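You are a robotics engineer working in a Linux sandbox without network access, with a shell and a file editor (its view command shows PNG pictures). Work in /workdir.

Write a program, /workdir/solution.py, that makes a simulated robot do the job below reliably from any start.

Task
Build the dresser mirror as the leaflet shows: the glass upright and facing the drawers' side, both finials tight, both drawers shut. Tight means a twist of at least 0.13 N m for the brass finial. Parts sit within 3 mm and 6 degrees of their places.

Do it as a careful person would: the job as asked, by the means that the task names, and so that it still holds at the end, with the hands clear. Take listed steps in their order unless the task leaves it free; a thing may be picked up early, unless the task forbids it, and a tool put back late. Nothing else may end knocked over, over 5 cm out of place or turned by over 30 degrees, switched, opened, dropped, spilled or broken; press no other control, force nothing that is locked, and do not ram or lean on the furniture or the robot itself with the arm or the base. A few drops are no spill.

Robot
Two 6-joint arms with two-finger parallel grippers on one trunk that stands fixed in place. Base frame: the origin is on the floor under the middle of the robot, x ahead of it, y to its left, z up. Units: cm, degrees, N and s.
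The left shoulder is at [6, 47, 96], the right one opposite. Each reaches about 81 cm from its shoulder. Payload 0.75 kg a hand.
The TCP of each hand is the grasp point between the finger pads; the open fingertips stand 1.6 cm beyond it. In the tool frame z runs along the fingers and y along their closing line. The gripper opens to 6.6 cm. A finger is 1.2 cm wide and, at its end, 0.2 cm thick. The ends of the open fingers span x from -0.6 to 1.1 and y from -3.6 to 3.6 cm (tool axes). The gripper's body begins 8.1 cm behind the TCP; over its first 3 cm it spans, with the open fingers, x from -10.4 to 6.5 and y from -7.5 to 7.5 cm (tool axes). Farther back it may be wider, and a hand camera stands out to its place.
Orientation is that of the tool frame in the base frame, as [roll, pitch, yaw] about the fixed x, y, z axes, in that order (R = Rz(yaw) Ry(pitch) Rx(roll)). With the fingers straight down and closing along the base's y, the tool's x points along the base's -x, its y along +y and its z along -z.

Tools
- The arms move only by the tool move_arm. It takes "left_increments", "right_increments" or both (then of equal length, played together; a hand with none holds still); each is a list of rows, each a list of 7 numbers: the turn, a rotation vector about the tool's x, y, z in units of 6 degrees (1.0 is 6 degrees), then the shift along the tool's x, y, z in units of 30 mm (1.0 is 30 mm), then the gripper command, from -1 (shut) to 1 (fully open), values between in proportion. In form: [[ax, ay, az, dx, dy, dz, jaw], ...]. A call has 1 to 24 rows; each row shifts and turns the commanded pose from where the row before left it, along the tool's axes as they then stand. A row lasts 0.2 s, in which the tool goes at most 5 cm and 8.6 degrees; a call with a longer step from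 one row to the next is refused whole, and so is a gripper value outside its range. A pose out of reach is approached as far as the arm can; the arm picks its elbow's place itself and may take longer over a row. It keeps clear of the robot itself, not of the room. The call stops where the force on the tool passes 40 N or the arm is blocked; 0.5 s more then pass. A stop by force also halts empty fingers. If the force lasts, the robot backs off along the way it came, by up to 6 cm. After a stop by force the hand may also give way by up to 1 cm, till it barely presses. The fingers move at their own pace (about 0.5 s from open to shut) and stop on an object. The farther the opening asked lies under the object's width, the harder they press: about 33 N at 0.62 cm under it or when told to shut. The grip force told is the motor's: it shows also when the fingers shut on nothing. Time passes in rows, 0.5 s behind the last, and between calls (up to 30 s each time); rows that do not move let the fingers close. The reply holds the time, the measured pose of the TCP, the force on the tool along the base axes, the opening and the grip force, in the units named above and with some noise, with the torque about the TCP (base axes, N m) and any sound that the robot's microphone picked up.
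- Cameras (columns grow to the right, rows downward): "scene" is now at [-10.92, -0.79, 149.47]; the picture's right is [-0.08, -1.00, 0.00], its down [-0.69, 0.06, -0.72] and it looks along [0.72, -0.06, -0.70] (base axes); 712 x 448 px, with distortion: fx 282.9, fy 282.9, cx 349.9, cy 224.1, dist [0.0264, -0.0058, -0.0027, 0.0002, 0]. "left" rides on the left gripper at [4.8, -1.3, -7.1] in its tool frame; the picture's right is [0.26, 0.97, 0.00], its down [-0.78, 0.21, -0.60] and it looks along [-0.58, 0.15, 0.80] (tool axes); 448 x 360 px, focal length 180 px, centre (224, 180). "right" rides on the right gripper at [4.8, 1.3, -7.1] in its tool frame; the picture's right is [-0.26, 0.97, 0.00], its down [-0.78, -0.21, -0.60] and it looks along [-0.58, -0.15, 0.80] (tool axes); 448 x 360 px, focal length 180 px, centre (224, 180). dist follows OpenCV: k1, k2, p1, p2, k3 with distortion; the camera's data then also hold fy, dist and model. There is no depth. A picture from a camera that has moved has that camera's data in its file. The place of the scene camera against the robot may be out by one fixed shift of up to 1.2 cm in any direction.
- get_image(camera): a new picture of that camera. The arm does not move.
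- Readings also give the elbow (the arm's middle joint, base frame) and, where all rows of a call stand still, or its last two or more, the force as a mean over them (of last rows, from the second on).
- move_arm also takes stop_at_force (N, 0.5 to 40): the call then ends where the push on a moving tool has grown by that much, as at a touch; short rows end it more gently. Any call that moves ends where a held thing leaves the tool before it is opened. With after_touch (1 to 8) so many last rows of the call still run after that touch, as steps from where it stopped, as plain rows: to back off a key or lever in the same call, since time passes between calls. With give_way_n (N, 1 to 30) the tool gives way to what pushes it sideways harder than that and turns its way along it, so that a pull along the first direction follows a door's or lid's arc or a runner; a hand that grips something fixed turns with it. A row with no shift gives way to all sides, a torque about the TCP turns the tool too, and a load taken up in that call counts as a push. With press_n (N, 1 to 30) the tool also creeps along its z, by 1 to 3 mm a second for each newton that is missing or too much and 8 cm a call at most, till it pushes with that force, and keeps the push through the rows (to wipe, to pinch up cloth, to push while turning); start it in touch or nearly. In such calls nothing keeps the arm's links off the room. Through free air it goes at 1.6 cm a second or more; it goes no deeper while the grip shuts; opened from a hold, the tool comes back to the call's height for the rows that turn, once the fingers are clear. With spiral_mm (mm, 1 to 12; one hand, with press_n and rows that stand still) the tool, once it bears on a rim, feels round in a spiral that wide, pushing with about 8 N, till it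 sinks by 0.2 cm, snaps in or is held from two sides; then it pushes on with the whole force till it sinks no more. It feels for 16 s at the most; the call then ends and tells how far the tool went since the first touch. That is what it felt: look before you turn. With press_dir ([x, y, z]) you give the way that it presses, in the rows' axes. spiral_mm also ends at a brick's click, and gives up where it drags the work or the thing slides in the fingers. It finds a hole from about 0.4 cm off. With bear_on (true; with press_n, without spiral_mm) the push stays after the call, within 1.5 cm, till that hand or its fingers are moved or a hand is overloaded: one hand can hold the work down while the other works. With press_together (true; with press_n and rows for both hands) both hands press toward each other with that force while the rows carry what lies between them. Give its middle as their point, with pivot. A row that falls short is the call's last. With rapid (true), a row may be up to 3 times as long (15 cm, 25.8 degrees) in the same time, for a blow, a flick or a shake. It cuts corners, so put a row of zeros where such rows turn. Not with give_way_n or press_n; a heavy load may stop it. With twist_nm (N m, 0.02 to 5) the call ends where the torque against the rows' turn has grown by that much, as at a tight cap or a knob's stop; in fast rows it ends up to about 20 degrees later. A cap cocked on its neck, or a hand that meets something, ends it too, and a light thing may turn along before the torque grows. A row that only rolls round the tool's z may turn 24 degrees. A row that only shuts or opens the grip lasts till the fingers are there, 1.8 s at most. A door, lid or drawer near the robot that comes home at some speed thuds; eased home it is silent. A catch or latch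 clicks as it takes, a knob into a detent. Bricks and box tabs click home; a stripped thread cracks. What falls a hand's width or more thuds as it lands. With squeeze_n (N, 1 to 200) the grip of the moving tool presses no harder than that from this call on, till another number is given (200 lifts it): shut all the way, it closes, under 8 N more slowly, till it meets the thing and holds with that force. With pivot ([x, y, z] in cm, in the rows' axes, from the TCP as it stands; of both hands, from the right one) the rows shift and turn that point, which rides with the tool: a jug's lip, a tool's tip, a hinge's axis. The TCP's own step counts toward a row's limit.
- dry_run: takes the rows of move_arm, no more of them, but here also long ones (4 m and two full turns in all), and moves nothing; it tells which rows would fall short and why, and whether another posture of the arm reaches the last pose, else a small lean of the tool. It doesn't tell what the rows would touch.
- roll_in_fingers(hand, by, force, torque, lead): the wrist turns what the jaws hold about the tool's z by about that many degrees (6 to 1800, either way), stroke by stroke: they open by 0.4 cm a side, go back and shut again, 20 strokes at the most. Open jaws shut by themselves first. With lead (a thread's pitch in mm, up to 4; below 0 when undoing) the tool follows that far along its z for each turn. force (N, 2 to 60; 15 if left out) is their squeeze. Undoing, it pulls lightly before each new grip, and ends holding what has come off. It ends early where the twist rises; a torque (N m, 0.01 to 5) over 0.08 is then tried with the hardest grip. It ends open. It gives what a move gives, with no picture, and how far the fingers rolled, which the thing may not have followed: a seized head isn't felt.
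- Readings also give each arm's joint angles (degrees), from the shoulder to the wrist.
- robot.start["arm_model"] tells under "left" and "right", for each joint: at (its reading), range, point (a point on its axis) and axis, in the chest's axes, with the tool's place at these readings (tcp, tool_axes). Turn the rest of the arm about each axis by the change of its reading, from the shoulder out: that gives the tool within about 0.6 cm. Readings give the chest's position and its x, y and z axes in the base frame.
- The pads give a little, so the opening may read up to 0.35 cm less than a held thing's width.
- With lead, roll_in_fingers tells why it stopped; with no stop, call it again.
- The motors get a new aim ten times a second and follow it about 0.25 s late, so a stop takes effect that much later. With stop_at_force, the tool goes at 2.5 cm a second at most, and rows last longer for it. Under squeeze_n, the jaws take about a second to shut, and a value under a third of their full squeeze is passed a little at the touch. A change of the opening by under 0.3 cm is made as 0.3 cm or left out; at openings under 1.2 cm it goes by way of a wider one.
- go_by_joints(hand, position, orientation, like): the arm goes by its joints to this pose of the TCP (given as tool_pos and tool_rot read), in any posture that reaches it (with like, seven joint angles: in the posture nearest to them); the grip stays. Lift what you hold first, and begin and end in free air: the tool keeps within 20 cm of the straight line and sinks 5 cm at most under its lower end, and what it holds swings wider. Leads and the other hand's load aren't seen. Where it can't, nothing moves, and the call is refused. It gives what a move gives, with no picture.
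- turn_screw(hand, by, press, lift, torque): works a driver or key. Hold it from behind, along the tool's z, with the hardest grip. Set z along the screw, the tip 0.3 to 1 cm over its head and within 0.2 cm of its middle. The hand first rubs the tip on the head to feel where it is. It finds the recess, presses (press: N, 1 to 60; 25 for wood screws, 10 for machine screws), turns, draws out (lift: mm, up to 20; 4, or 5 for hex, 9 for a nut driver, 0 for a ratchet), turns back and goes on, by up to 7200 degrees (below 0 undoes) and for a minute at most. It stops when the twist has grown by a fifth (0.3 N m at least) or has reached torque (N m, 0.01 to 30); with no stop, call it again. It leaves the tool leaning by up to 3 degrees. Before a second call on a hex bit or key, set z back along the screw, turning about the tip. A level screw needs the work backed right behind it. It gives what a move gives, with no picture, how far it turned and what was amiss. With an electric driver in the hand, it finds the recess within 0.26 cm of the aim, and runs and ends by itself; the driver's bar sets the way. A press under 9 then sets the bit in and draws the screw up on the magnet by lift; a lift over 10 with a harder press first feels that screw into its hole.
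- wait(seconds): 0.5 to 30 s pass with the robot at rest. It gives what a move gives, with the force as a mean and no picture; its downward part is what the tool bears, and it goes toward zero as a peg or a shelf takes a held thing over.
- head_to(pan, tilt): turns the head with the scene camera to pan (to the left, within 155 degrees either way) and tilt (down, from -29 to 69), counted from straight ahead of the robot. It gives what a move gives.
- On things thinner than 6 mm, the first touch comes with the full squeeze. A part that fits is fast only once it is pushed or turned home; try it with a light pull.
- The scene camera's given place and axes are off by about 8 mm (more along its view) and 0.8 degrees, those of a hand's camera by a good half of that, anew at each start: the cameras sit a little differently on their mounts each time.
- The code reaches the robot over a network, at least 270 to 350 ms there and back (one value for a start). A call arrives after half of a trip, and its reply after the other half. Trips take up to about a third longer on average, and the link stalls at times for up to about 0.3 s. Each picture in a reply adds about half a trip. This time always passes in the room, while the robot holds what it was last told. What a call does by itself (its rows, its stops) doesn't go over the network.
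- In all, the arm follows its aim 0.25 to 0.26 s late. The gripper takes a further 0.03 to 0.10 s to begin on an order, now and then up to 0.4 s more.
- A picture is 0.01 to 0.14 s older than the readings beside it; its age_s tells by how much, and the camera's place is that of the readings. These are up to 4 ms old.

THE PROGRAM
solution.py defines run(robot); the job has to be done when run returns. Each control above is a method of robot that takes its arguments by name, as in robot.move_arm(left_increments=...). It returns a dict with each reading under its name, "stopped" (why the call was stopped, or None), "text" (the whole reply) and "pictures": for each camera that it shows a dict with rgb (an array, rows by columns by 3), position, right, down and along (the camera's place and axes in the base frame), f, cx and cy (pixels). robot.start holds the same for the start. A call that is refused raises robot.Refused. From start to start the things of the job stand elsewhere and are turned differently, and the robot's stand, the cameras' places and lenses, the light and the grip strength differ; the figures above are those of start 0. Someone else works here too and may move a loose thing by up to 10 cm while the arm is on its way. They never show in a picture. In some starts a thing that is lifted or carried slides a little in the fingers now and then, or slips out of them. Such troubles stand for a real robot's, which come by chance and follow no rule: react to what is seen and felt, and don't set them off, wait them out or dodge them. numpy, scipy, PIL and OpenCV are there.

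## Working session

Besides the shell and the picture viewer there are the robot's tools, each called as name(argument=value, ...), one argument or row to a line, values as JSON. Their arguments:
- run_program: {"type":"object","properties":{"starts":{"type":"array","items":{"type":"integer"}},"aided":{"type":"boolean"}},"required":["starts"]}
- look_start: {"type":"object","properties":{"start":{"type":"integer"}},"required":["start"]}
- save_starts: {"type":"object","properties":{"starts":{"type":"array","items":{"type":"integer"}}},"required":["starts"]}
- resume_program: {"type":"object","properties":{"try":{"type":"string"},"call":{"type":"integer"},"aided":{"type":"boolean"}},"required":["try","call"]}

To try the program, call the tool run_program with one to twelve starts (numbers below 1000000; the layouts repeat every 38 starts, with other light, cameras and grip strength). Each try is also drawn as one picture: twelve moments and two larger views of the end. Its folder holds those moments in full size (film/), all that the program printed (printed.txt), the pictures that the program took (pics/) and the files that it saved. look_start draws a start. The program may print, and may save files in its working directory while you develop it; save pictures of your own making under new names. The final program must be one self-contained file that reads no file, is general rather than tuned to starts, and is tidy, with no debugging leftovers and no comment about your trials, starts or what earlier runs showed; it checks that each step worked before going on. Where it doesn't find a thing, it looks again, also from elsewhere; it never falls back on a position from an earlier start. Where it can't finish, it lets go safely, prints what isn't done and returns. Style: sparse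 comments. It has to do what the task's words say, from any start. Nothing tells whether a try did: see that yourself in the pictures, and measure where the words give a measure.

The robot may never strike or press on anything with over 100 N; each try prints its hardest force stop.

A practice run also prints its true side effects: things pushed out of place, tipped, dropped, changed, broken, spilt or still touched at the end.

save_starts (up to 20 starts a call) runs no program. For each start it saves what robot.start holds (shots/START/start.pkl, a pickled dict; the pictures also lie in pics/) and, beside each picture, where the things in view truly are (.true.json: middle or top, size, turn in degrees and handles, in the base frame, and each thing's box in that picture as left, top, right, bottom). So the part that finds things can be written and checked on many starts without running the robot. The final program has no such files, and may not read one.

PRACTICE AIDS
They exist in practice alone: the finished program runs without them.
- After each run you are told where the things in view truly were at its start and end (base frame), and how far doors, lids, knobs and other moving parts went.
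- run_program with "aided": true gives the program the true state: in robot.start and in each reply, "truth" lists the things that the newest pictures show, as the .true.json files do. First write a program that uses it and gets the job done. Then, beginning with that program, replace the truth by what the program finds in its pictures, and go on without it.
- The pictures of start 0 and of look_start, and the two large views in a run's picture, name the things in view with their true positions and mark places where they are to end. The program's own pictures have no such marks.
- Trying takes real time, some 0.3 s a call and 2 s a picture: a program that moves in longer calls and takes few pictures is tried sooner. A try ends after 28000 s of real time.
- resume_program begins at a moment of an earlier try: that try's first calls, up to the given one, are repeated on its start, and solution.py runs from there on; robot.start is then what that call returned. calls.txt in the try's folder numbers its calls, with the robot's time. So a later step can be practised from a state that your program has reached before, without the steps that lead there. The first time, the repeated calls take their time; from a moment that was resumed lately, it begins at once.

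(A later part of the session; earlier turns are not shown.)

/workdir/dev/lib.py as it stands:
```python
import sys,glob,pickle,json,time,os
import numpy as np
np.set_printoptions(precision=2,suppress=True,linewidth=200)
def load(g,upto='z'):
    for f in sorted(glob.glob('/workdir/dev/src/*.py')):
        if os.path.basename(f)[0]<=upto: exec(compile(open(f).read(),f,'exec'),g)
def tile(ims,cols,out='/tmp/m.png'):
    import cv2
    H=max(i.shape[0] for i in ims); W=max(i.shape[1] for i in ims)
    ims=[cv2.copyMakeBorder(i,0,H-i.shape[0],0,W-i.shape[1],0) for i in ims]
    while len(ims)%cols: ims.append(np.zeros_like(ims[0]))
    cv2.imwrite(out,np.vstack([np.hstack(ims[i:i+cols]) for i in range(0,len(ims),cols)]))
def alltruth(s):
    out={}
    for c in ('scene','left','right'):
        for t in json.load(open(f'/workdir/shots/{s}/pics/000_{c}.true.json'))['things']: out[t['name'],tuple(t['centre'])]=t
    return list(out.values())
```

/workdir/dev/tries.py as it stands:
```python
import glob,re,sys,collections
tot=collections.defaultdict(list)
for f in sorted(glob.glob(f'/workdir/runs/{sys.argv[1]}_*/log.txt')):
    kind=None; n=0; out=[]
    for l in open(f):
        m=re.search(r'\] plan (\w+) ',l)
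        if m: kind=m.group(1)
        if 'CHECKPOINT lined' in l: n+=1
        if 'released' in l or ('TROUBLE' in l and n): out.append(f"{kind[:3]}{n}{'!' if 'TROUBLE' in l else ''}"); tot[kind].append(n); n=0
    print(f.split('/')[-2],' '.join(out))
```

```bash
cd /workdir/dev; cat src/k_grasp.py src/m_skills.py src/n_plinth.py
```

```text
# ---------------------------------------------------------------- choosing grasps

PAD_X, STAND_OFF, LIFT, FINIAL_HEADINGS = 0.3, 5.0, 4.0, 18
# tool: the hand's pose on the held part; pick: its pose while the fingers shut; pinch: a point of the tool
Grasp = collections.namedtuple("Grasp", "tool pick pinch width opening cost")


def grasps_about(point, closing, width, cost=0.0, depth=1.1, slack=2.4, angles=range(0, 360, 15), lean=0):
    """Grasps that pinch at a point from all round the closing line."""
    base = pose(frame(-Z, np.cross(closing, -Z)) if abs(closing[2]) < 0.5 else frame(Y, np.cross(closing, Y)), point)
    pinch = np.array([PAD_X, 0, depth])
    return [Grasp(*[base @ turn(Y, angle * DEG) @ turn(X, a * DEG) @ turn(Z, flip) @ shift(*-pinch) for a in (0, lean)],
                  pinch, width, min(width + slack + abs(lean) / 20, FULL_OPENING), cost)
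            for angle in angles for flip in (0, math.pi)]


def grasp_set(kind, *families):
    """The grasps whose way in is not blocked by the part itself, as a Grasp of arrays."""
    grasps = Grasp(*map(np.array, zip(*itertools.chain(*families))))
    if kind is None:
        return grasps
    hands = hand_boxes(grasps.pick[:, None] @ shifts(np.outer((0, -1.5, -3, -STAND_OFF), Z)), grasps.opening[:, None])
    return nth(grasps, clearance(hands, boxes_of(SHAPES[kind])).min(1) > 0.3)


def nth(grasps, i):
    return Grasp(*[a[i] for a in grasps])


GRASPS = {
    "plinth": grasp_set(None, *[
        grasps_about((s * x, y, PLINTH_TOP - 0.3), closing, width, abs(angle) / 20, 1.4, 1.1, (angle,))
        for s in BOTH for x, y, closing, width in ((10.36, MORTISE_Y, X, 1.68), (MORTISE_X, 3.56, Y, 3.28))
        for angle in (0, -7, 7, -14, 14, -20, 20)]),
    "upright": grasp_set("upright", *[grasps_about((0, 0, z), Y, 2.0, abs(z - 6) / 10 + depth / 2, depth)
                                      for z in (4.5, 7, 10, 13.5) for depth in (0.5, 1.15)],
                         grasps_about((0, 0, 6), X, 2.2, 0.8, 1.15)),
    "mirror": grasp_set("mirror", *[
        grasps_about((x, 0, 13.0), Y, 1.28, abs(x) / 5 + abs(lean) / 7, 0.9, angles=range(-60, 61, 10), lean=lean)
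        for x in (-3, 0, 3) for lean in (0, -8, 8, -16, 16, -24, 24)]),
    "rail": grasp_set("rail", grasps_about((0, 0, 2.45), Y, 1.16, 0, 0.9, angles=range(0, 360, 10)),
                      *[grasps_about((s * 6.5, 0, 0.75), Y, 2.4, 2, 1.45) for s in BOTH]),
    "drawer": grasp_set("drawer", *[grasps_about((s * 2.54, y, 2.1), X, 0.4, y / 3, 1.0, 1.8)
                                    for s in BOTH for y in (2.0, 2.6, 3.4)],
                        grasps_about((0, 2.8, 2.0), X, 5.48, 4, 0.8)),
    "finial": grasp_set("finial", grasps_about((0, 0, FINIAL_BELT), Y, 2.4, 0, 0.5, angles=(0,)),
                        *[grasps_about((0, 0, FINIAL_BELT), Y, 2.4, cost, depth, slack, range(30, 150, 15))
                          for cost, depth, slack in ((0, 1.1, 2.2), (1, 1.3, 1.1))]),
}
# Open fingertips on a drawer's front, astride its knob.
PUSHES = grasp_set(None, grasps_about((0, -0.6, 1.7), X, 0, 0, 1.85, 3.2, range(35, 70, 10)))


def grasp_costs(arm, tools, openings, ways, fixed):
    """Cost of each grasp along each way of a part (ways x stages x 4 x 4); the hand is open at the last stage."""
    costs = np.full((len(ways), len(tools)), np.inf)
    i, j = np.nonzero(np.einsum("wk,gk->wg", ways[:, -1, 2, :3], tools[:, :3, 2]) < 0.1)
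    stages = [(k, 0) for k in range(ways.shape[1])][::-1] + [(-1, STAND_OFF / 2)]
    q = np.zeros((0, len(i), 6))
    for k, back in stages:
        step = inverse(arm.side, ways[i, k] @ tools[j] @ shift(z=-back))
        q = np.concatenate([q, step[None]])
        ok = np.isfinite(strain(step)) & (np.abs(step - q[0]).max(1) < 1.2)
        i, j, q = i[ok], j[ok], q[:, ok]
    if len(i):
        room = clearance(arm_boxes(arm.side, q[0], openings[j]), fixed, 1.0)
        i, j, q, room = i[room > 0.1], j[room > 0.1], q[:, room > 0.1], room[room > 0.1]
    if len(i):
        on_the_way = clearance(arm_boxes(arm.side, q[1:], openings[j]), fixed, 1.0).min(0)
        costs[i, j] = np.where(on_the_way > 0.2, strain(q).mean(0) + strain(q).max(0) + 2 - room - on_the_way, np.inf)
    return costs


def lowered(poses):
    """Ways that come down on the poses from above."""
    return np.stack([shift(z=LIFT) @ poses, poses], axis=1)


def alike(part, T):
    """Poses that look the same as T, as far as the grasps tell them apart."""
    if part.kind == "finial" and abs(T[2, 2]) < 0.7:
        return pose(frame(T[:3, 2], Z), T[:3, 3]) @ spins(2, np.radians([0, -9, 9, -18, 18]))
    count = {"finial": FINIAL_HEADINGS, "rail": 2}.get(part.kind, 1)
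    return T @ spins(2, np.arange(count) * 2 * math.pi / count)


def free_spots(world, part, keep_off=(), count=300):
    """Resting poses for a part on the board or the table, well clear of everything else."""
    B, rng, rests = world.board.pose(), world.rng, RESTS[part.kind]
    usual = {"upright": [0, 1], "finial": [0, 1]}.get(part.kind, [0])
    rests = rests[usual + [(rests[:, 2, :3] @ part.pose()[2, :3]).argmax()] * (part.kind != "mirror")]
    states = rng.uniform((-58, -19, 0, -math.pi), (58, 20, 0, math.pi), (40 * count, 4))
    states[::2, :2] = apply(inv(B), rng.uniform((30, -22, 0), (54, 22, 0), (20 * count, 3)))[:, :2]
    states[:, 2] = level(world, part, states)
    poses = ground_poses(states) @ rests[rng.integers(len(rests), size=len(states))]
    outline = apply(poses, list(itertools.product(*zip(part.shape.low, part.shape.high))))
    footprint = states[:, None, :3] + (outline - states[:, None, :3]) * (0.6 if part.kind == "upright" else 1)
    even = np.all([level(world, part, footprint + d) == states[:, 2:3] for d in (X, -X, Y, -Y)], axis=(0, 2))
    poses = B @ poses[even & (outline[..., 1].min(1) > TABLE_SPAN[2] + 1.5)]
    poses = poses[np.linalg.norm(poses[:, None, :2, 3] - SHOULDER[:2] * [(1, 1), (1, -1)], axis=2).min(1) < 62]
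    floor = apply(poses, part.shape.corners)[..., 2].min(1)
    things, halves = joined([world.obstacles(but=[part]), *keep_off])
    tops = things[:, 2, 3] + (np.abs(things[:, 2, :3]) * halves).sum(1)
    room = np.zeros(len(poses))
    for height in np.unique(floor.round()):
        here = floor.round() == height
        above = tops > floor[here].max() + 0.4
        room[here] = clearance(moved(poses[here], part.boxes), (things[above], halves[above]), 3.0)
    return poses[room > 2.2][:count]


def plan_carry(world, part, ways, keep_off=()):
    """First carry on the cheapest route that brings a part along one of the ways.

    Returns the arm, the grasp, the part's pose that the grasp refers to, and either the number of the way or a
    pose to lay the part down in for a new grasp. With keep_off, the part is only cleared away from those boxes.
    """
    grasps, fixed = GRASPS[part.kind], world.obstacles(but=[part])

    def costs(tools, along, among):
        return np.array([grasp_costs(arm, tools, grasps.opening, along, among) for arm in world.arms])

    starts = alike(part, part.pose())
    take = costs(grasps.pick, lowered(starts), fixed) + grasps.cost + part.failures[:, None]
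    give = costs(grasps.tool, ways, world.obstacles(but=world.parts) if keep_off else fixed)
    total, spots = take.min(1) + give.min(1), None
    for count, good_enough in ((300, 6), (1200, 14)):
        if total.min() < good_enough and (spots is not None or not keep_off):
            break
        places = free_spots(world, part, keep_off, count)
        lay = costs(grasps.tool, lowered(places), fixed)
        again = lay + grasps.cost
        onward = give.min(1)
        for _ in range(3):
            rest = np.minimum((again + onward[:, None]).min((0, 2)), 100) + 4
            onward = np.minimum(give.min(1), (lay + rest[:, None]).min(1))
        relayed = take.min(1) + (lay + rest[:, None]).min(1)
        if keep_off and spots is None or relayed.min() < total.min():
            total, spots = relayed, places[(lay + rest[:, None]).argmin(1)]
    if total.min() > (200 if keep_off else 90):
        say('noplan', part.kind, part.middle(), 'take %.1f give %.1f' % (take.min(), give.min()))
        raise Trouble(f"no grasp brings the {part.kind} to its place")
    a, g = np.unravel_index(total.argmin(), total.shape)
    target = int(give[a, :, g].argmin()) if spots is None else spots[a, g]
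    say('plan', part.kind, world.arms[a].name, g, 'cost %.1f' % total.min(), 'take %.1f' % take[a, :, g].min(), 'spot %s' % target[:3, 3] if spots is not None else 'direct')
    return world.arms[a], g, starts[take[a, :, g].argmin()], target


# ---------------------------------------------------------------- looking, taking and laying down

SURVEY_SPOTS = [((-17, -1), (19, -1)), ((-22, 9), (24, -9)), ((-3, 0), (30, 8)), ((-35, -5), (42, -5))]


class Handler(World):
    def go(self, arm, q):
        arm.follow(arm.paced(route(arm, q, self.obstacles(arm))))
        arm.adrift = np.abs(q - arm.angles()).max() > 1.5 * DEG

    def has_room(self, arm, T):
        """Whether the arm reaches a tool pose with room round its links and the hand's body."""
        q = inverse(arm.side, T)
        if np.isnan(q).any() or (q < LOWER).any() or (q > UPPER).any():
            return False
        poses, halves = arm_boxes(arm.side, q, 0)
        return clearance((poses[-6:], halves[-6:]), self.obstacles(arm)) > -0.4

    def angles_for(self, arm, T):
        if not self.has_room(arm, T):
            raise Trouble(f"the {arm.name} arm lacks reach or room")
        return inverse(arm.side, T)

    def go_to_pose(self, arm, T):
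        self.go(arm, self.angles_for(arm, T))

    def withdraw(self, arm):
        if travel(arm.angles(), REST) > 6:
            self.go(arm, REST)

    def approach(self, arm, T, direction, stroke=1.6, gain=0.8):
        q = self.angles_for(arm, T)
        arm.approach(q, direction, stroke)
        arm.learn(q, gain)

    def look(self, arm=None):
        """Takes a picture in and marks the parts that it does not bear out."""
        for hand in self.arms:
            if hand.held and not hand.holds():
                raise Trouble(f"the {hand.held.kind} has slipped from the fingers")
            if hand.held:
                self.unsettle(hand.held, 0.1)
        picture = self.shoot(arm)
        picture.support = self.absorb(picture)
        for part, support in picture.support.items():
            if support.amount > 25 and not 0.45 < support.share < 0.65:
                part.doubted = support.share < 0.5
        return picture

    def sits_well(self, arm):
        """Looks whether the held part lies between the pads about as planned."""
        part, grasp = arm.held, arm.grasp
        support = self.look(arm).support[part]
        off = apply(part.mean @ grasp.tool, grasp.pinch) - grasp.pinch
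        say('  sits', np.round(off, 2), support)
        return support.share > 0.55 and (part.kind != "finial" or norm(off) < 0.7)

    def watch(self, arm, points, distance, slope=65, unlike=()):
        """Brings an empty hand's camera to bear on the points."""
        arm.jaw = FULL_OPENING
        self.go(arm, viewpoint(arm, np.array(points), distance, self.obstacles(arm), slope, unlike))

    def nearest_arm(self, point):
        return self.arms[int(point[1] < 0)]

    def find_board(self):
        for arm in self.arms:
            self.fit(self.shoot(arm), list(arm.fingers.values()))
            self.withdraw(arm)
        for pan, tilt in ((0, 46), (20, 46), (-20, 46), (0, 35), (0, 58)):
            self.call("head_to", pan=pan, tilt=tilt)
            if find_board(self, self.shoot()):
                return
        raise Trouble("the project board is not in sight")

    def survey(self):
        """Finds all parts that are not known: first round where they were last, then from new places each round."""
        last = [apply(inv(self.board.pose()), p.middle())[:2] for p in self.parts if p.seen and not p.known]
        for spots in [(spot, spot) for spot in last] + SURVEY_SPOTS:
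            missing = [p for p in self.parts if not p.known]
            if not missing:
                return
            viewers = []
            for arm, (x, y) in zip(self.arms, spots):
                points = apply(self.board.pose(), [(x + a, y + b, 2) for a in (-8, 8) for b in (-6, 6)])
                if spots[0] is spots[1] and arm is not self.nearest_arm(points.mean(0)):
                    self.withdraw(arm)
                else:
                    viewers.append((arm, points))
            for arm, points in viewers:
                self.watch(arm, points, 27, 75)
            pictures = [self.look()] + [self.look(arm) for arm, _ in viewers]
            for share, part in itertools.product((0.84, 0.68), missing):
                if not part.known:
                    find(self, part, pictures, share=share)

    def confirm(self, arm, part):
        """Makes sure by the hand's camera that a part still lies as planned."""
        before, middle = part.pose(), part.middle()
        picture = self.look(arm)
        if picture.support[part].share < 0.58 and not part.fitted:
            find(self, part, [picture], middle)
        turned = gap(before, part.pose())[3:]
        if not part.known or norm(part.middle() - middle) > 1.5 or norm(turned) > 20 * DEG:
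            raise Trouble(f"the {part.kind} is not where it was")

    def examine(self, part):
        """Seeks a part anew from near by; how a finial lies cannot be told from afar."""
        arm = self.nearest_arm(part.middle())
        self.withdraw(self.other(arm))
        self.watch(arm, part.landmarks(), 13, 65)
        self.unsettle(part, 3)
        if not find(self, part, [self.look(arm)], part.middle()):
            raise Trouble(f"the {part.kind} is not where it was")

    def reach_for(self, arm, part, grasp, stand_off, near):
        """Brings the open fingers round the part, checking by sight on the way."""
        def tool(back):
            return part.pose() @ grasp.pick @ shift(z=-back)

        def error(back):
            return apply(inv(tool(back)) @ arm.pose(), grasp.pinch) - grasp.pinch

        tolerance = np.array([0.12 if part is self.plinth else 0.25, (grasp.opening - grasp.width) / 8, 0.35])
        self.withdraw(self.other(arm))
        arm.jaw = grasp.opening
        easy = np.isfinite(strain(inverse(arm.side, tool(stand_off)))) and self.has_room(arm, tool(stand_off))
        self.go_to_pose(arm, tool(stand_off if easy else near))
        self.confirm(arm, part)
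        for attempt in range(5):
            self.approach(arm, tool(near), tool(0)[:3, 2], gain=2 / (attempt + 2.3))
            if not attempt:
                self.confirm(arm, part)
            if norm(error(near) / tolerance) < 1:
                break
        say('  near', np.round(error(near), 2))
        arm.follow(arm.line(tool(0), 0.5, start=tool(near)), keep_lead=True)
        say('  reached', np.round(error(0), 2))
        if part is self.plinth:
            # A finger that stands on the mortise's rim is rubbed across until it drops in.
            for a, b in ((0, -0.45), (-0.45, 0.45)):
                if error(0)[2] < -0.25:
                    arm.follow(arm.line(tool(0) @ shift(b), 0.15, start=tool(0) @ shift(a)))
                    say('  rubbed', np.round(error(0), 2))
        elif norm(error(0) / (0.35, 2 * tolerance[1], 0.35)) > 1:
            arm.learn(inverse(arm.side, tool(0)), 0.8)
            self.approach(arm, tool(0), tool(0)[:3, 2], 2.5)

    def take(self, arm, part, g):
        grasp = nth(GRASPS[part.kind], g)
        stand_off, near = (3.2, 1.3) if part is self.plinth else (STAND_OFF, 2.2)
        attempt = self.arms.index(arm), g
        part.failures[attempt] += 1
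        self.reach_for(arm, part, grasp, stand_off, near)
        arm.set_jaw(0)
        lean = norm(gap(grasp.tool, grasp.pick)[3:])
        if not -0.6 < arm.opening - grasp.width < 0.3 + 3 * lean or arm.opening < 0.12:
            self.let_go(arm, grasp.opening, near)
            self.unsettle(part, 1)
            part.doubted = part is not self.plinth
            raise Trouble(f"the fingers missed the {part.kind}")
        part.failures[attempt] -= 1
        # The pads square the part up and centre it between them.
        actual, closing = inv(part.pose()) @ arm.pose(), grasp.tool[:3, 1]
        pinch = apply(actual, grasp.pinch)
        pinch -= closing * ((pinch - apply(grasp.tool, grasp.pinch)) @ closing)
        swing = np.cross(actual[:3, 1], closing)
        at_pinch = pose(rot(swing / np.sinc(norm(swing) / math.pi)) @ actual[:3, :3], pinch)
        part.reset(arm.joints, shift(*grasp.pinch) @ inv(at_pinch), spread6((0.15, 0.06, 0.15), (1.5, 2.5, 1.2)), at_pinch)
        arm.held, arm.grasp, part.fitted = part, grasp, False

    def let_go(self, arm, opening, back=STAND_OFF):
        arm.held = None
        arm.set_jaw(opening)
        for way in (back, back / 2):
            T = arm.pose() @ shift(z=-way)
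            if np.isfinite(inverse(arm.side, T)).all():
                return arm.follow(arm.line(T))

    def come_to_rest(self, part, doubt=FLAT):
        """Takes the part to lie flat below where it is."""
        T, rests = inv(self.board.pose()) @ part.pose(), RESTS[part.kind]
        rest = rests[(rests[:, 2, :3] @ T[2, :3]).argmax()]
        middle, R = apply(T, part.centre), T[:3, :3] @ rest[:3, :3].T
        height = 0 if part is self.plinth else level(self, part, middle)
        T = ground_poses(np.array([*middle[:2], height, math.atan2(R[1, 0] - R[0, 1], R[0, 0] + R[1, 1])])) @ rest
        part.reset(self.board, T, doubt, inv(T) @ shift(*apply(T, part.centre)))

    def lay_down(self, arm, T):
        part, on_board = arm.held, inv(self.board.pose()) @ T

        def tool(height):
            return shift(z=height) @ self.board.pose() @ on_board @ inv(part.mean)

        self.go_to_pose(arm, tool(LIFT))
        self.look(arm)
        self.approach(arm, tool(0.7), -Z)
        arm.follow(arm.line(tool(-0.05), 0.2, start=tool(0.7)), keep_lead=True)
        if not arm.holds():
            raise Trouble(f"the {part.kind} has slipped from the fingers")
        self.come_to_rest(part)
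        self.let_go(arm, arm.grasp.opening)
        self.look(arm)

    def put_away(self, arm):
        """Lays the held part down at the nearest spot that suits the grasp."""
        part, opening = arm.held, np.array([arm.grasp.opening])
        for count in (300, 1500):
            spots = free_spots(self, part, count=count)
            costs = grasp_costs(arm, inv(part.mean)[None], opening, lowered(spots), self.obstacles(but=[part]))[:, 0]
            if np.isfinite(costs).any():
                return self.lay_down(arm, spots[(costs + np.linalg.norm(spots[:, :3, 3] - part.middle(), axis=1) / 25).argmin()])
        raise Trouble(f"there is no room to lay the {part.kind} down")

    def set_down(self, arm):
        """Last resort: lowers the held part until it meets something, and lets go there."""
        part, start = arm.held, arm.pose()
        drops = np.arange(0.5, 40, 0.5)
        room = clearance(moved(shifts(np.outer(drops, -Z)) @ part.pose(), part.boxes), self.obstacles(but=[part]))
        with contextlib.suppress(Trouble):
            arm.follow(arm.line(shift(z=-drops[np.argmax(room < 0)]) @ start, 0.5))
        self.come_to_rest(part, ASKEW)
        part.doubted = True
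        self.let_go(arm, arm.grasp.opening)

    def lift(self, arm):
        """Raises the held part; a mirror that binds between its blocks is rocked free. Returns whether it rose."""
        picked = last = arm.pose()
        if arm.held is self.mirror:
            halfway, sway = shift(z=LIFT / 2) @ picked, np.zeros(3)
            for _ in range(5):
                arm.follow(arm.line(shift(*sway) @ halfway, 0.3, start=last))
                last, lag = shift(*sway) @ halfway, halfway[:3, 3] - arm.pose()[:3, 3]
                say('  lag', np.round(lag, 2))
                if lag[2] < 0.7:
                    break
                across = self.mirror.pose()[:3, 1]
                sway = -1.25 * sway if sway.any() else 0.7 * across * np.sign(lag @ across)
            else:
                return False
        arm.follow(arm.line(shift(z=LIFT) @ picked, start=last))
        return True

    def bring(self, part, ways, keep_off=()):
        """Picks a part up, with a change of grasp if need be; returns the arm and the way that it can go."""
        if part.kind == "finial" and not part.examined:
            self.examine(part)
        for _ in range(4):
            arm, g, T, target = plan_carry(self, part, ways, keep_off)
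            part.turn_over(T)
            self.take(arm, part, g)
            picked = arm.pose()
            if not (self.lift(arm) and self.sits_well(arm)):
                arm.follow(arm.line(shift(z=0.2) @ picked, 0.6))
                self.come_to_rest(part, ASKEW)
                part.doubted = True
                part.failures[self.arms.index(arm), g] += 1
                self.let_go(arm, arm.grasp.opening)
                raise Trouble(f"the {part.kind} does not come up well in the fingers")
            if isinstance(target, int):
                return arm, target
            self.lay_down(arm, target)
            if keep_off:
                return None
        raise Trouble(f"the {part.kind} cannot be taken the right way")


# ---------------------------------------------------------------- sliding the plinth within reach of both arms

SMALL = ("rail", "drawer", "finial")


def plinth_state(world):
    T = inv(world.board.pose()) @ world.plinth.pose()
    return np.array([T[0, 3], T[1, 3], 0, heading(T[:3, 0])])


def plinth_hull(world, states):
    """The plinth's box at these states, raised so that the board does not count as in its way."""
    return moved(world.board.pose() @ ground_poses(states), boxes([-11.2, 11.2, -5.2, 5.2, 0.4, PLINTH_TOP]))


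def fixtures_and_their_parts(world):
    """Boxes that the plinth has to go round."""
    stay = [p for p in world.known() if p.kind in ("mirror", "upright") and not p.fitted]
    poses, halves = world.board.hull()
    return joined([(poses[1:], halves[1:])] + [p.hull() for p in stay])


def awkwardness(world, states):
    """Grows with the reach to the uprights, and as the drawers' side turns away, leaves the board or is too near."""
    poses = ground_poses(states)
    tops = apply(world.board.pose() @ poses, [(-MORTISE_X, MORTISE_Y, 0), (MORTISE_X, MORTISE_Y, 0)])
    reach = np.linalg.norm(tops[..., :2] - SHOULDER[:2] * [(1, 1), (1, -1)], axis=-1).max(-1)
    overhang = -16 - apply(poses, [(-11.2, -5.2, 0), (11.2, -5.2, 0)])[..., 1].min(-1)
    return (np.maximum(reach, 51.5) + (wrap(states[..., 3]) / (12 * DEG)) ** 2 + 0.3 * np.maximum(overhang + 0.5, 0) ** 2
            + 0.8 * np.maximum(39.5 - tops[..., 0].min(-1), 0))


def work_spot(world):
    states = np.array([(x, y, 0, a * DEG) for x in np.arange(-15, 25, 0.5) for y in np.arange(-13, 2, 0.5)
                       for a in range(-12, 13, 4)])
    room = clearance(plinth_hull(world, states), fixtures_and_their_parts(world))
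    states = states[room > 1.3]
    return states[(awkwardness(world, states) + 0.01 * states[:, 1] - 0.1 * room[room > 1.3]).argmin()]


def plan_slide(world, goal):
    """A way of the plinth's states to goal, the loose parts that lie in it, and an arm and grasp for its first stretch."""
    start, hard, rng = plinth_state(world), fixtures_and_their_parts(world), world.rng
    loose = [p for p in world.parts if p.known and p.kind in SMALL]
    tight, options = clearance(plinth_hull(world, start), hard), []
    turning = wrap(goal[3] - start[3])
    for n in range(300):
        end = np.array([*goal[:3], start[3] + turning - 2 * math.pi * np.sign(turning) * (n % 2) * (abs(turning) > 2)])
        vias = start + np.sort(rng.random((2, 4)), axis=0) * (end - start) + rng.normal(0, (2.5, 2.5, 0, 0), (2, 4))
        corners = [start, *vias[:min(n // 2, 1 + (n > 100))], end]
        steps = [norm((b - a) * (1, 1, 0, 12)) for a, b in zip(corners, corners[1:])]
        way = np.vstack([np.linspace(a, b, math.ceil(d), endpoint=False)
                         for a, b, d in zip(corners, corners[1:], steps)] + [end])
        hull = plinth_hull(world, way)
        if clearance(hull, hard, 1.2).min() >= min(tight - 0.1, 1.1) and np.abs(way[:, 1]).max() < 13.5:
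            hit = [p for p in loose if clearance(hull, p.hull(), 1.5).min() < 1.3]
            options.append((sum(steps) + 2 * len(steps) + 25 * len(hit), way, hit))
    grasps, fixed, plans = GRASPS["plinth"], world.obstacles(but=[world.plinth] + loose), []
    for cost, way, hit in sorted(options, key=lambda o: o[0])[:12]:
        poses = world.board.pose() @ ground_poses(way)
        tools = poses[:, None] @ grasps.tool
        q = np.array([inverse(arm.side, tools) for arm in world.arms])
        costs = strain(q) + np.array([strain(inverse(arm.side, tools @ shift(z=-3))) for arm in world.arms])
        costs[:, 1:][np.abs(np.diff(q, axis=1)).max(-1) > 1] = np.inf
        for a, arm in enumerate(world.arms):
            ok = np.isfinite(costs[a])
            if ok.any():
                room = clearance(arm_boxes(arm.side, q[a][ok], np.broadcast_to(grasps.opening, ok.shape)[ok]), fixed, 1)
                costs[a][ok] += np.where(room > 0.7, 0, np.inf)
        stretches, first = [], 0
        while first < len(way) - 1:
            worst = np.maximum.accumulate(costs[:, first:], axis=1)
            count = np.isfinite(worst).sum(1)
            if count.max() < 2:
                break
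            merit = count - 3 * np.where(np.isfinite(worst), worst, 0).max(1) - 3 * (grasps.cost + world.plinth.failures)
            a, g = np.unravel_index(np.where(count >= count.max() - 3 * (first + count.max() < len(way)), merit, -1e9).argmax(), merit.shape)
            stretches.append((world.arms[a], g, poses[first:first + max(count[a, g], 2)]))
            first += len(stretches[-1][2]) - 1
        else:
            plans.append((cost + 15 * len(stretches), way, hit, stretches))
    if not plans:
        raise Trouble("the plinth cannot be slid within reach")
    return min(plans, key=lambda p: p[0])[1:]
```

```bash
cd /workdir/dev; cat cal.py off.py zoom.py lg res.sh; ls /workdir; ls /workdir/tries 2>/dev/null | tail -15
```

```text
import sys; sys.path.insert(0,'/workdir/dev')
from off import *
boot(globals())
from scipy.spatial import cKDTree
from multiprocessing import Pool
def faces(kind):
    sh=SHAPES[kind]; ids={}; rows=[]
    for k,s in enumerate(sh.solids):
        n=len(s.corners)//2
        def fid(f):
            key=(k,'side' if n>=12 and f<n and kind not in('mirror','rail') or (n in(12,) and f<n) else 'arc' if n==13 and f in range(1,11) else tuple(np.round(s.normals[f],1)+0))
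            return ids.setdefault(key,(len(ids),s.offsets[f]))[0]
        for p,q,f,g in s.edges:
            m=max(1,round(norm(q-p)/(0.1 if kind=='finial' else .3 if kind=='board' else .2)+0.013)); rows+=[(fid(f),fid(g))]*m
    return ids,np.array(rows),cKDTree(sh.points)
FA={k:faces(k) for k in SHAPES}
def one(f):
    run,n=f.split('/')[-2],int(f[-8:-4]); out=[]
    try: w,p=look_at(run,n)
    except Exception as e: return out
    if p.camera is w.head: return out
    for part in w.known():
        s=p.d['support'].get(w.belief.nodes.index(part))
        if not s or s[0]<.6 or s[1]<50 or norm(part.middle()-p.camera.pose()[:3,3])>(45 if part.kind=='board' else 30): continue
        frames,items=w.placed(); C=p.camera.pose(); T=part.pose(); ids,rows,tree=FA[part.kind]; sh=part.shape
        o=Outline(p,C,items,frames.index(part)); i=tree.query(o.points)[1]; pts=apply(T,o.points)
        G=p.pixel_jacobian(C,pts); J=np.einsum('ni,nij->nj',o.normal,G)
        off,wt=p.nearest_edge(p.project(C,pts),o.normal,o.hue,1.2)
        M=np.stack([sh.face_a[i],sh.face_b[i],sh.tangents[i]],1); smooth=~sh.sharp[i]
        M[smooth,1]=np.cross(M[smooth,0],M[smooth,2]); Mi=np.linalg.inv(M); A=np.zeros((len(i),len(ids)))
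        g=J[:,:3]@T[:3,:3]
        np.add.at(A,(np.arange(len(i)),rows[i,0]),np.einsum('ni,ni->n',g,Mi[:,:,0])); np.add.at(A,(np.arange(len(i)),rows[i,1]),np.einsum('ni,ni->n',g,Mi[:,:,1])*~smooth)
        N=np.column_stack([J@adjoint(pose(None,pts.mean(0)))*spread6(.12,.7),.3*(o.clearness==1)])
        out.append((part.kind,A.astype('f4'),N,off,wt,i,norm(part.middle()-C[:3,3]),f,s[0]))
    return out
if __name__=='__main__':
    fs=sorted(sum([glob.glob(f'/workdir/runs/{r}*/l0*.pkl') for r in sys.argv[2:]],[]))[::int(sys.argv[1])]
    data=sum(Pool(2).map(one,fs,8),[])
    for kind in SHAPES:
        D=[d for d in data if d[0]==kind]; ids=FA[kind][0]; n=len(ids); x=np.zeros(n)
        if not D: continue
        zs=[np.zeros(7)]*len(D)
        for it in range(4):
            H=np.eye(n)/.1**2; b=np.zeros(n); Ws=[]
            for (k,A,N,off,wt,*_),z in zip(D,zs):
                W=wt/(1+((off-A@x-N@z)/(1.5 if it==0 else .6))**2)/2**2; Ws.append(W)
                K=np.linalg.inv(np.eye(7)+N.T*W@N); AW=A.T*W; B=AW@N
                H+=(AW@A-B@K@B.T)/3; b+=(AW@off-B@K@(N.T*W@off))/3
            x=np.linalg.solve(H,b); zs=[np.linalg.solve(np.eye(7)+d[2].T*W@d[2],d[2].T*W@(d[3]-d[1]@x)) for d,W in zip(D,Ws)]
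        sd=np.sqrt(np.diag(np.linalg.inv(H))); print('==',kind,len(D),'dil %.2f'%(.3*np.mean([z[6] for z in zs])),'support %.2f'%np.mean([d[8] for d in D]))
        last=None; line=''
        for (k,nm),(j,o) in ids.items():
            if sd[j]<.05 and abs(x[j])>.025:
                nm=nm if isinstance(nm,str) else ''.join((('-' if v<0 else '+')+a) for v,a in zip(nm,'xyz') if abs(v)>.5)
                line+=(f' |{k}:' if k!=last else '')+f' {nm}{o:.2f}{x[j]:+.2f}'; last=k
        print(line)
        cnt=np.zeros(len(FA[kind][1])); good=cnt.copy()
        for d in D: np.add.at(cnt,d[5],1); np.add.at(good,d[5],d[4]>.1)
        names={j:(k,nm if isinstance(nm,str) else ''.join((('-' if v<0 else '+')+a) for v,a in zip(nm,'xyz') if abs(v)>.5)) for (k,nm),(j,o) in ids.items()}; e={}
        for r,c,g in zip(FA[kind][1],cnt,good): e[tuple(r)]=e.get(tuple(r),0)+np.array([c,g])
        print('  missing:',[(names[r[0]][0],names[r[0]][1]+'/'+names[r[1]][1],int(v[0]),round(v[1]/v[0],2)) for r,v in sorted(e.items(),key=lambda t:t[1][1]-t[1][0])[:7]],int(cnt.sum()))
from lib import *
def boot(g):
    load(g); exec(open('/workdir/dev/hooks.py').read().replace("LOG=open('log.txt','w')","LOG=sys.stdout"),g)
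    class Rb: start=None
    g['world_at']=lambda run,n: g['restore'](g['Builder'],Rb(),pickle.load(open(f'/workdir/runs/{run}/ck{n:04d}.pkl','rb')))
    def look_at(run,n,which='after'):
        import cv2
        d=pickle.load(open(f'/workdir/runs/{run}/l{n:04d}.pkl','rb')); w=g['restore'](g['Builder'],Rb(),pickle.loads(d[which])); T=d['told']
        p=g['Picture'](dict(rgb=cv2.imdecode(d['png'],1),f=d['f'],cx=d['centre'][0]+.5,cy=d['centre'][1]+.5,along=T[:3,2],right=T[:3,0],position=T[:3,3]))
        for a in w.arms:
            for s,f in a.fingers.items(): f.mean=g['shift'](y=s*a.opening/2)
        p.camera=w.belief.nodes[d['camera']]; w.balance(p); p.d=d; return w,p
    g['look_at']=look_at
import sys; sys.path.insert(0,'/workdir/dev')
from off import *
boot(globals())
# zoom.py run half_cm what n,n,...   what: held | kind
run,half,what=sys.argv[1],float(sys.argv[2]),sys.argv[3]; ims=[]
for n in map(int,sys.argv[4].split(',')):
    try: w,p=look_at(run,n)
    except FileNotFoundError: continue
    C=p.camera.pose()
    if what=='held': part=[a.held for a in w.arms if a.held][0]; pt=apply(part.pose(),MATING[part.kind][0])
    else: part=min([q for q in w.of_kind(what) if q.known],key=lambda q:norm(q.middle()-C[:3,3])); pt=part.middle()
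    c=p.project(C,pt); r=half*p.f/norm(pt-C[:3,3]); k=150/r
    M=np.array([[k,0,150-k*c[0]],[0,k,150-k*c[1]]]); im=cv2.warpAffine((255*(p.rgb[...,::-1]/255.)**.6).astype('u1'),M,(300,300),flags=cv2.INTER_CUBIC)
    frames,items=w.placed()
    for i,f in enumerate(frames):
        if isinstance(f,Part):
            o=Outline(p,C,items,i)
            if len(o.points):
                for u,v in p.project(C,apply(f.pose(),o.points))@M[:,:2].T+M[:,2]: cv2.circle(im,(int(u),int(v)),1,(0,255,0),-1)
    g=w.plinth.pose()[:3,:3].T@unit(pt-C[:3,3]); cv2.putText(im,f"{n} {np.round(g,1)}",(3,14),0,.45,(0,255,255),1); ims.append(im)
tile(ims,min(len(ims),int(sys.argv[5]) if len(sys.argv)>5 else 5))
#!/bin/sh
# lg run first last [exclude-regex]
awk -F'[][]' -v a=$2 -v b=$3 '$2>=a && $2<=b' /workdir/runs/$1/log.txt | grep -v "${4:- look \|  mv \|CHECKPOINT}" | cut -c1-${5:-200}
#!/bin/sh
# res.sh run n ex.py : build with that checkpoint embedded
cd /workdir/dev
python3 - "$1" "$2" > /tmp/state.py <<'P'
import sys,base64,zlib
b=open(f'/workdir/runs/{sys.argv[1]}/ck{int(sys.argv[2]):04d}.pkl','rb').read()
print("import base64,zlib\nSTATE=pickle.loads(zlib.decompress(base64.b64decode(%r)))"%base64.b64encode(zlib.compress(b)))
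P
cat src/*.py hooks.py /tmp/state.py "$3" > ../solution.py; python3 -m py_compile ../solution.py && echo built; date
__pycache__
dev
pics
runs
shots
solution.py
start0
```

```bash
cd /workdir/dev; export OMP_NUM_THREADS=1; ls ../runs | tail -12; time python3 cal.py 3 022
```

```text
020_start2
021_start2
022_start0
022_start1
022_start13
022_start2
022_start20
022_start26
022_start3
022_start31
022_start4
022_start7
== plinth 151 dil 0.01 support 0.88
 |4: -x-0.55+0.03
  missing: [(0, '-y/-z', 2782, np.float64(0.82)), (0, '-x/+z', 2874, np.float64(0.89)), (2, '-y/-z', 652, np.float64(0.82)), (0, '+y/+z', 5361, np.float64(0.98)), (0, '-y/+z', 7668, np.float64(0.99)), (0, '+x/+z', 3456, np.float64(0.98)), (0, '-x/-z', 692, np.float64(0.91))] 35842
== upright 327 dil 0.03 support 0.92
 |0: -x1.10-0.04 +x1.10-0.03 |1: -x1.10-0.04 |3: -x-0.52+0.06 +x1.10-0.03 |4: -z2.00-0.04 |5: -z-16.50-0.04 +z18.90-0.03
  missing: [(0, '+y/+x', 6646, np.float64(0.94)), (3, '+y/+x', 5663, np.float64(0.93)), (0, '+x/-y', 5453, np.float64(0.97)), (2, '+x/+y', 3910, np.float64(0.96)), (2, '+y/-x', 1476, np.float64(0.91)), (0, '-x/+y', 4337, np.float64(0.97)), (3, '-y/-x', 1108, np.float64(0.92))] 59525
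== mirror 184 dil 0.00 support 0.84
 |0: -x6.02-0.04 |2: -y0.10+0.05 -z-1.26-0.04 |4: -y0.70-0.04 -x7.19+0.06 |6: -y0.70-0.03 +z13.18-0.04
  missing: [(1, '+y/-z', 1702, np.float64(0.7)), (3, '+y/-z', 1693, np.float64(0.72)), (6, '-y/-x', 3643, np.float64(0.87)), (1, '+y/+z', 2208, np.float64(0.8)), (1, '-y/-z', 3311, np.float64(0.88)), (3, '-x/+y', 653, np.float64(0.42)), (4, '-x/-y', 3170, np.float64(0.89))] 57983
== rail 188 dil 0.00 support 0.91
 |0: -z0.00-0.03 |1: -x+z4.35+0.05 -z-1.05-0.10 |2: +z1.10+0.04 |3: +z1.10+0.04
  missing: [(0, '+y/-z', 4542, np.float64(0.89)), (1, '-x+z/-x', 523, np.float64(0.65)), (1, 'arc/-y', 5364, np.float64(0.97)), (1, 'arc/+y', 4931, np.float64(0.97)), (0, '+y/+z', 8881, np.float64(0.99)), (0, '-y/-z', 3715, np.float64(0.97)), (1, '-x+z/-y', 661, np.float64(0.87))] 46037
== drawer 96 dil 0.00 support 0.82
 |0: -x3.20-0.03 +x3.20-0.03 |2: -y-8.20+0.03
  missing: [(3, '+x/+z', 2099, np.float64(0.81)), (4, '-x/+z', 2200, np.float64(0.86)), (4, '+x/+z', 2396, np.float64(0.95)), (0, '-x/+y', 474, np.float64(0.76)), (0, '+y/+x', 404, np.float64(0.73)), (3, '-y/+x', 291, np.float64(0.64)), (2, '-y/+z', 615, np.float64(0.84))] 18260
== finial 205 dil 0.01 support 0.89
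 |1: +z0.70-0.06 |2: -z-0.70+0.03 +z1.55+0.04 |7: side2.86+0.03
  missing: [(1, 'side/+z', 776, np.float64(0.78)), (0, 'side/-z', 3750, np.float64(0.96)), (4, 'side/-z', 3746, np.float64(0.97)), (2, 'side/-z', 537, np.float64(0.79)), (3, 'side/+z', 3180, np.float64(0.97)), (2, 'side/+z', 982, np.float64(0.91)), (3, 'side/-z', 1042, np.float64(0.93))] 24380
== board 417 dil -0.01 support 0.95
 |0: -x37.00+0.03 -z0.90-0.09 |1: -x29.50+0.04 -z0.00-0.06 +z0.80-0.04 |2: -z0.00-0.06 +z0.80-0.03 |3: -z0.00-0.06 +z1.60-0.03 |4: -y-12.25-0.06 +z1.60-0.03 +y13.46+0.05 |5: -z0.00-0.06 +z1.60-0.03 |6: -y-12.25-0.05 |7: -z0.00-0.04 +z1.00+0.05 |8: -z0.00-0.05 +z1.00+0.05
  missing: [(0, '+y/+z', 16616, np.float64(0.98)), (0, '-y/+z', 20008, np.float64(0.99)), (2, '+y/+z', 375, np.float64(0.28)), (1, '+y/+z', 200, np.float64(0.53)), (2, '+y/+x', 245, np.float64(0.69)), (0, '-y/-z', 5973, np.float64(0.99)), (1, '+y/+x', 173, np.float64(0.62))] 95123
real	0m14.025s
user	0m25.279s
sys	0m0.859s
```

```bash
cd /workdir/dev; export OMP_NUM_THREADS=1; python3 tries.py 022 | cut -c1-220; cat sheet.py
```

```text
022_start0 upr1 upr1 mir1 rai1 fin3 fin1 dra3
022_start1 upr1 upr1 mir1 rai1 fin1 fin1 dra2
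022_start13 upr1 upr2 mir1 rai1 fin1 fin1 dra2
022_start2 upr1 upr2 mir1 rai1 fin1 fin1 dra1
022_start20 upr1 upr1 mir1 rai1 fin1 fin1 dra6
022_start26 
022_start3 upr1 upr1 mir1 rai1 fin1 fin1 dra1
022_start31 upr1 upr1 mir1 rai1 fin1 fin1 dra1
022_start4 upr1 upr1 mir1 rai2 fin1 fin1 dra1
022_start7 upr1 upr1 mir1 rai2 fin1 fin1 dra1! dra3
import sys,glob,cv2
from lib import *
# sheet.py run_dir cols scale [first [last]] | list
d=sys.argv[1]; cols=int(sys.argv[2]); sc=float(sys.argv[3]); fs=sorted(glob.glob(f'/workdir/runs/{d}/o*.jpg'))
num=lambda f:int(f[-8:-4])
a=sys.argv[4:]
if len(a)==1 and ',' in a[0]: fs=[f for f in fs if str(num(f)) in a[0].split(',')]
elif a: fs=[f for f in fs if num(f)>=int(a[0]) and (len(a)<2 or num(f)<=int(a[1]))]
ims=[]
for f in fs[:24]:
    im=cv2.imread(f)
    if im.shape[1]>1000:
        lab=im[:28,:200].copy(); im=cv2.resize(im[230:710,380:977],(896,720)); im[:28,:200]=lab
    ims.append(cv2.resize(im,None,fx=sc,fy=sc,interpolation=cv2.INTER_AREA))
tile(ims,cols); print([num(f) for f in fs])
```

```bash
cd /workdir/dev; grep -n "plan drawer" ../runs/022_start1/log.txt | head -3;  ./lg 022_start1 360 410 "  mv " 170
```

```text
20:[13] plan drawer right 0 cost 5.3 take 0.7 spot [ 59.15 -57.68  73.81]
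442:[366] plan drawer left 0 cost 1.5 take 0.7 direct
[361] look left mir:0.37/66 boa:0.97/192 pli:1.00/58 upr:0.98/25 rai:0.96/103 dra:0.91/209 fin:0.94/84  pli err[-0.1 -0.7 -0. ] t0
[361]   finial [[0.04 0.03 0.35]] 6.05999155286835
[362]   jaw l 4.8 -> 4.77 0.0 [ 40.77  10.38 102.98]
[366] look left boa:0.90/355 pli:0.94/105 mir:0.92/398 upr:0.83/80 upr:1.00/80 rai:0.98/138 dra:0.95/19 fin:0.89/87  pli err[-0.2 -0.6 -0. ] t0
[366]   inspect mirror Support(share=np.float64(0.9191767068273093), amount=np.float64(398.3999999999999), merit=np.float32(209.27638))
[366] CHECKPOINT step None
[366] plan drawer left 0 cost 1.5 take 0.7 direct
[369] look left boa:0.97/125 pli:0.72/87 upr:0.62/4 dra:0.74/202  pli err[-0.2 -0.4 -0. ] t0
[371] look left boa:0.96/116 pli:0.69/64 dra:0.66/169  pli err[-0.6 -0.2 -0. ] t0
[371]   near [-0.03  0.1   0.05]
[372]   reached [-0.05  0.02 -0.05]
[373]   jaw l 0.0 -> 0.3 28.2 [52.11 17.52 77.72]
[376] look left boa:0.92/64 pli:0.71/177 dra:0.84/117  dra err[ 0.1 -1.   0.4] t0 pli err[-0.  -0.5 -0. ] t0
[376]   sits [-0.13 -0.04 -0.55] Support(share=np.float64(0.8351836037574724), amount=np.float64(117.09999999999998), merit=np.float32(72.73104))
[379] look left boa:1.00/42 pli:0.85/41 dra:0.85/119  dra err[-0.2 -0.2  0.5] t1 pli err[-0.1 -0.6 -0. ] t0
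[379]   sits [-0.12 -0.05 -0.57] Support(share=np.float64(0.8480268681780018), amount=np.float64(119.1), merit=np.float32(92.9499))
[380]   gaze off blind 88
[381] look right boa:0.98/217 pli:0.96/163 mir:0.90/150 upr:0.95/36 upr:0.78/57 dra:0.86/210  dra err[-0.2 -0.4 -0.3] t1 pli err[-0.1 -0.6 -0. ] t0
[383] look left boa:1.00/56 pli:0.88/32 dra:0.80/125  dra err[-0.3 -0.4  0.4] t1 pli err[-0.1 -0.7 -0. ] t0
[384] look right boa:0.98/192 pli:0.84/166 mir:0.91/148 upr:0.92/35 upr:0.83/56 dra:0.90/220  dra err[-0.2 -0.4 -0.2] t1 pli err[-0.1 -0.6 -0. ] t0
[384]   lined [[-0.04, 0.06, -0.13]]
[385]   lined [[-0.02, -0.06, 0.01]]
[385] CHECKPOINT lined 924.1
[386]   felt [[0.12, -8.56, -0.08]]
[387] look right boa:0.98/184 pli:0.93/145 mir:0.94/146 upr:0.99/33 upr:0.79/56 dra:0.94/196  dra err[-0.3 -0.5 -0.2] t1 pli err[-0.1 -0.6 -0. ] t0
[388] look left boa:0.98/59 pli:0.91/45 dra:0.85/122  dra err[-0.4 -0.4  0.3] t1 pli err[-0.1 -0.6 -0. ] t0
[388]   misfit [[-0.09, -8.67, 0.54]]
[390]   gaze off blind 88
[391] look right boa:0.97/182 pli:0.98/168 mir:0.91/145 upr:0.98/35 upr:0.80/58 dra:0.82/202  dra err[-0.4 -0.4 -0.3] t0 pli err[-0.1 -0.6 -0. ] t0
[393] look left boa:1.00/57 pli:0.86/36 dra:0.85/125  dra err[-0.3 -0.3  0.4] t2 pli err[-0.1 -0.7 -0. ] t0
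[394] look right boa:0.96/198 pli:0.98/164 mir:0.89/146 upr:0.98/37 upr:0.83/60 dra:0.91/205  dra err[-0.3 -0.4 -0.2] t2 pli err[-0.1 -0.6 -0. ] t0
[394]   lined [[0.05, 0.04, -0.01]]
[394] CHECKPOINT lined None
[395]   felt [[-0.06, -8.23, -0.08]]
[396] look right boa:0.97/186 pli:0.96/150 mir:0.90/149 upr:1.00/38 upr:0.85/60 dra:0.88/184  dra err[-0.3 -0.5 -0.2] t0 pli err[-0.1 -0.6 -0. ] t0
[397] look left boa:0.97/62 pli:0.88/100 dra:0.86/102  dra err[-0.3 -0.4 -0.3] t0 pli err[-0.1 -0.6 -0. ] t0
[397]   misfit [[-0.08, -8.2, -0.03]]
[398]   felt [[-0.08, -3.64, 0.0]]
[399] look right boa:0.97/112 pli:0.98/127 mir:0.93/82 upr:0.82/62 dra:0.86/117  dra err[-0.2 -0.5 -0.2] t0 pli err[-0.1 -0.5 -0. ] t0
[400] look left pli:0.97/80 dra:0.68/18  dra err[-0.2 -0.6 -0.1] t0 pli err[-0.1 -0.5 -0. ] t0
[400]   misfit [[0.0, -3.59, 0.19]]
[401]   jaw l 2.2 -> 2.18 0.1 [32.63  0.65 79.37]
[404] look left boa:0.98/130 pli:0.99/138 mir:0.83/28 upr:0.91/10 dra:0.73/108  pli err[-0.1 -0.6 -0. ] t0
[405] look right boa:0.96/160 pli:0.96/157 mir:0.94/130 upr:0.90/26 upr:0.76/61 dra:0.81/140  pli err[-0.1 -0.6 -0. ] t0
[405]   released [ 0.16 -3.48  0.04  0.89 -0.97  0.27]
[405] TROUBLE no hand can push the drawer home
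[405] CHECKPOINT step None
[405] TROUBLE no hand can push the drawer home
[405] CHECKPOINT step None
[405] TROUBLE no hand can push the drawer home
[405] CHECKPOINT step None
[405] TROUBLE no hand can push the drawer home
[405] CHECKPOINT step None
[405] TROUBLE no hand can push the drawer home
[405] CHECKPOINT step None
[405] TROUBLE no hand can push the drawer home
[405] CHECKPOINT step None
[405] TROUBLE no hand can push the drawer home
[405] CHECKPOINT step None
[405] TROUBLE no hand can push the drawer home
[405] CHECKPOINT step None
[405] TROUBLE no hand can push the drawer home
[405] CHECKPOINT step None
[405] TROUBLE no hand can push the drawer home
[408] CHECKPOINT end 964.8
[408] cpu 83.156016362
```

```bash
cd /workdir/dev; export OMP_NUM_THREADS=1; python3 sheet.py 022_start1 3 0.62 379,383,384,387,388,404
```

```text
[379, 383, 384, 387, 388, 404]
```

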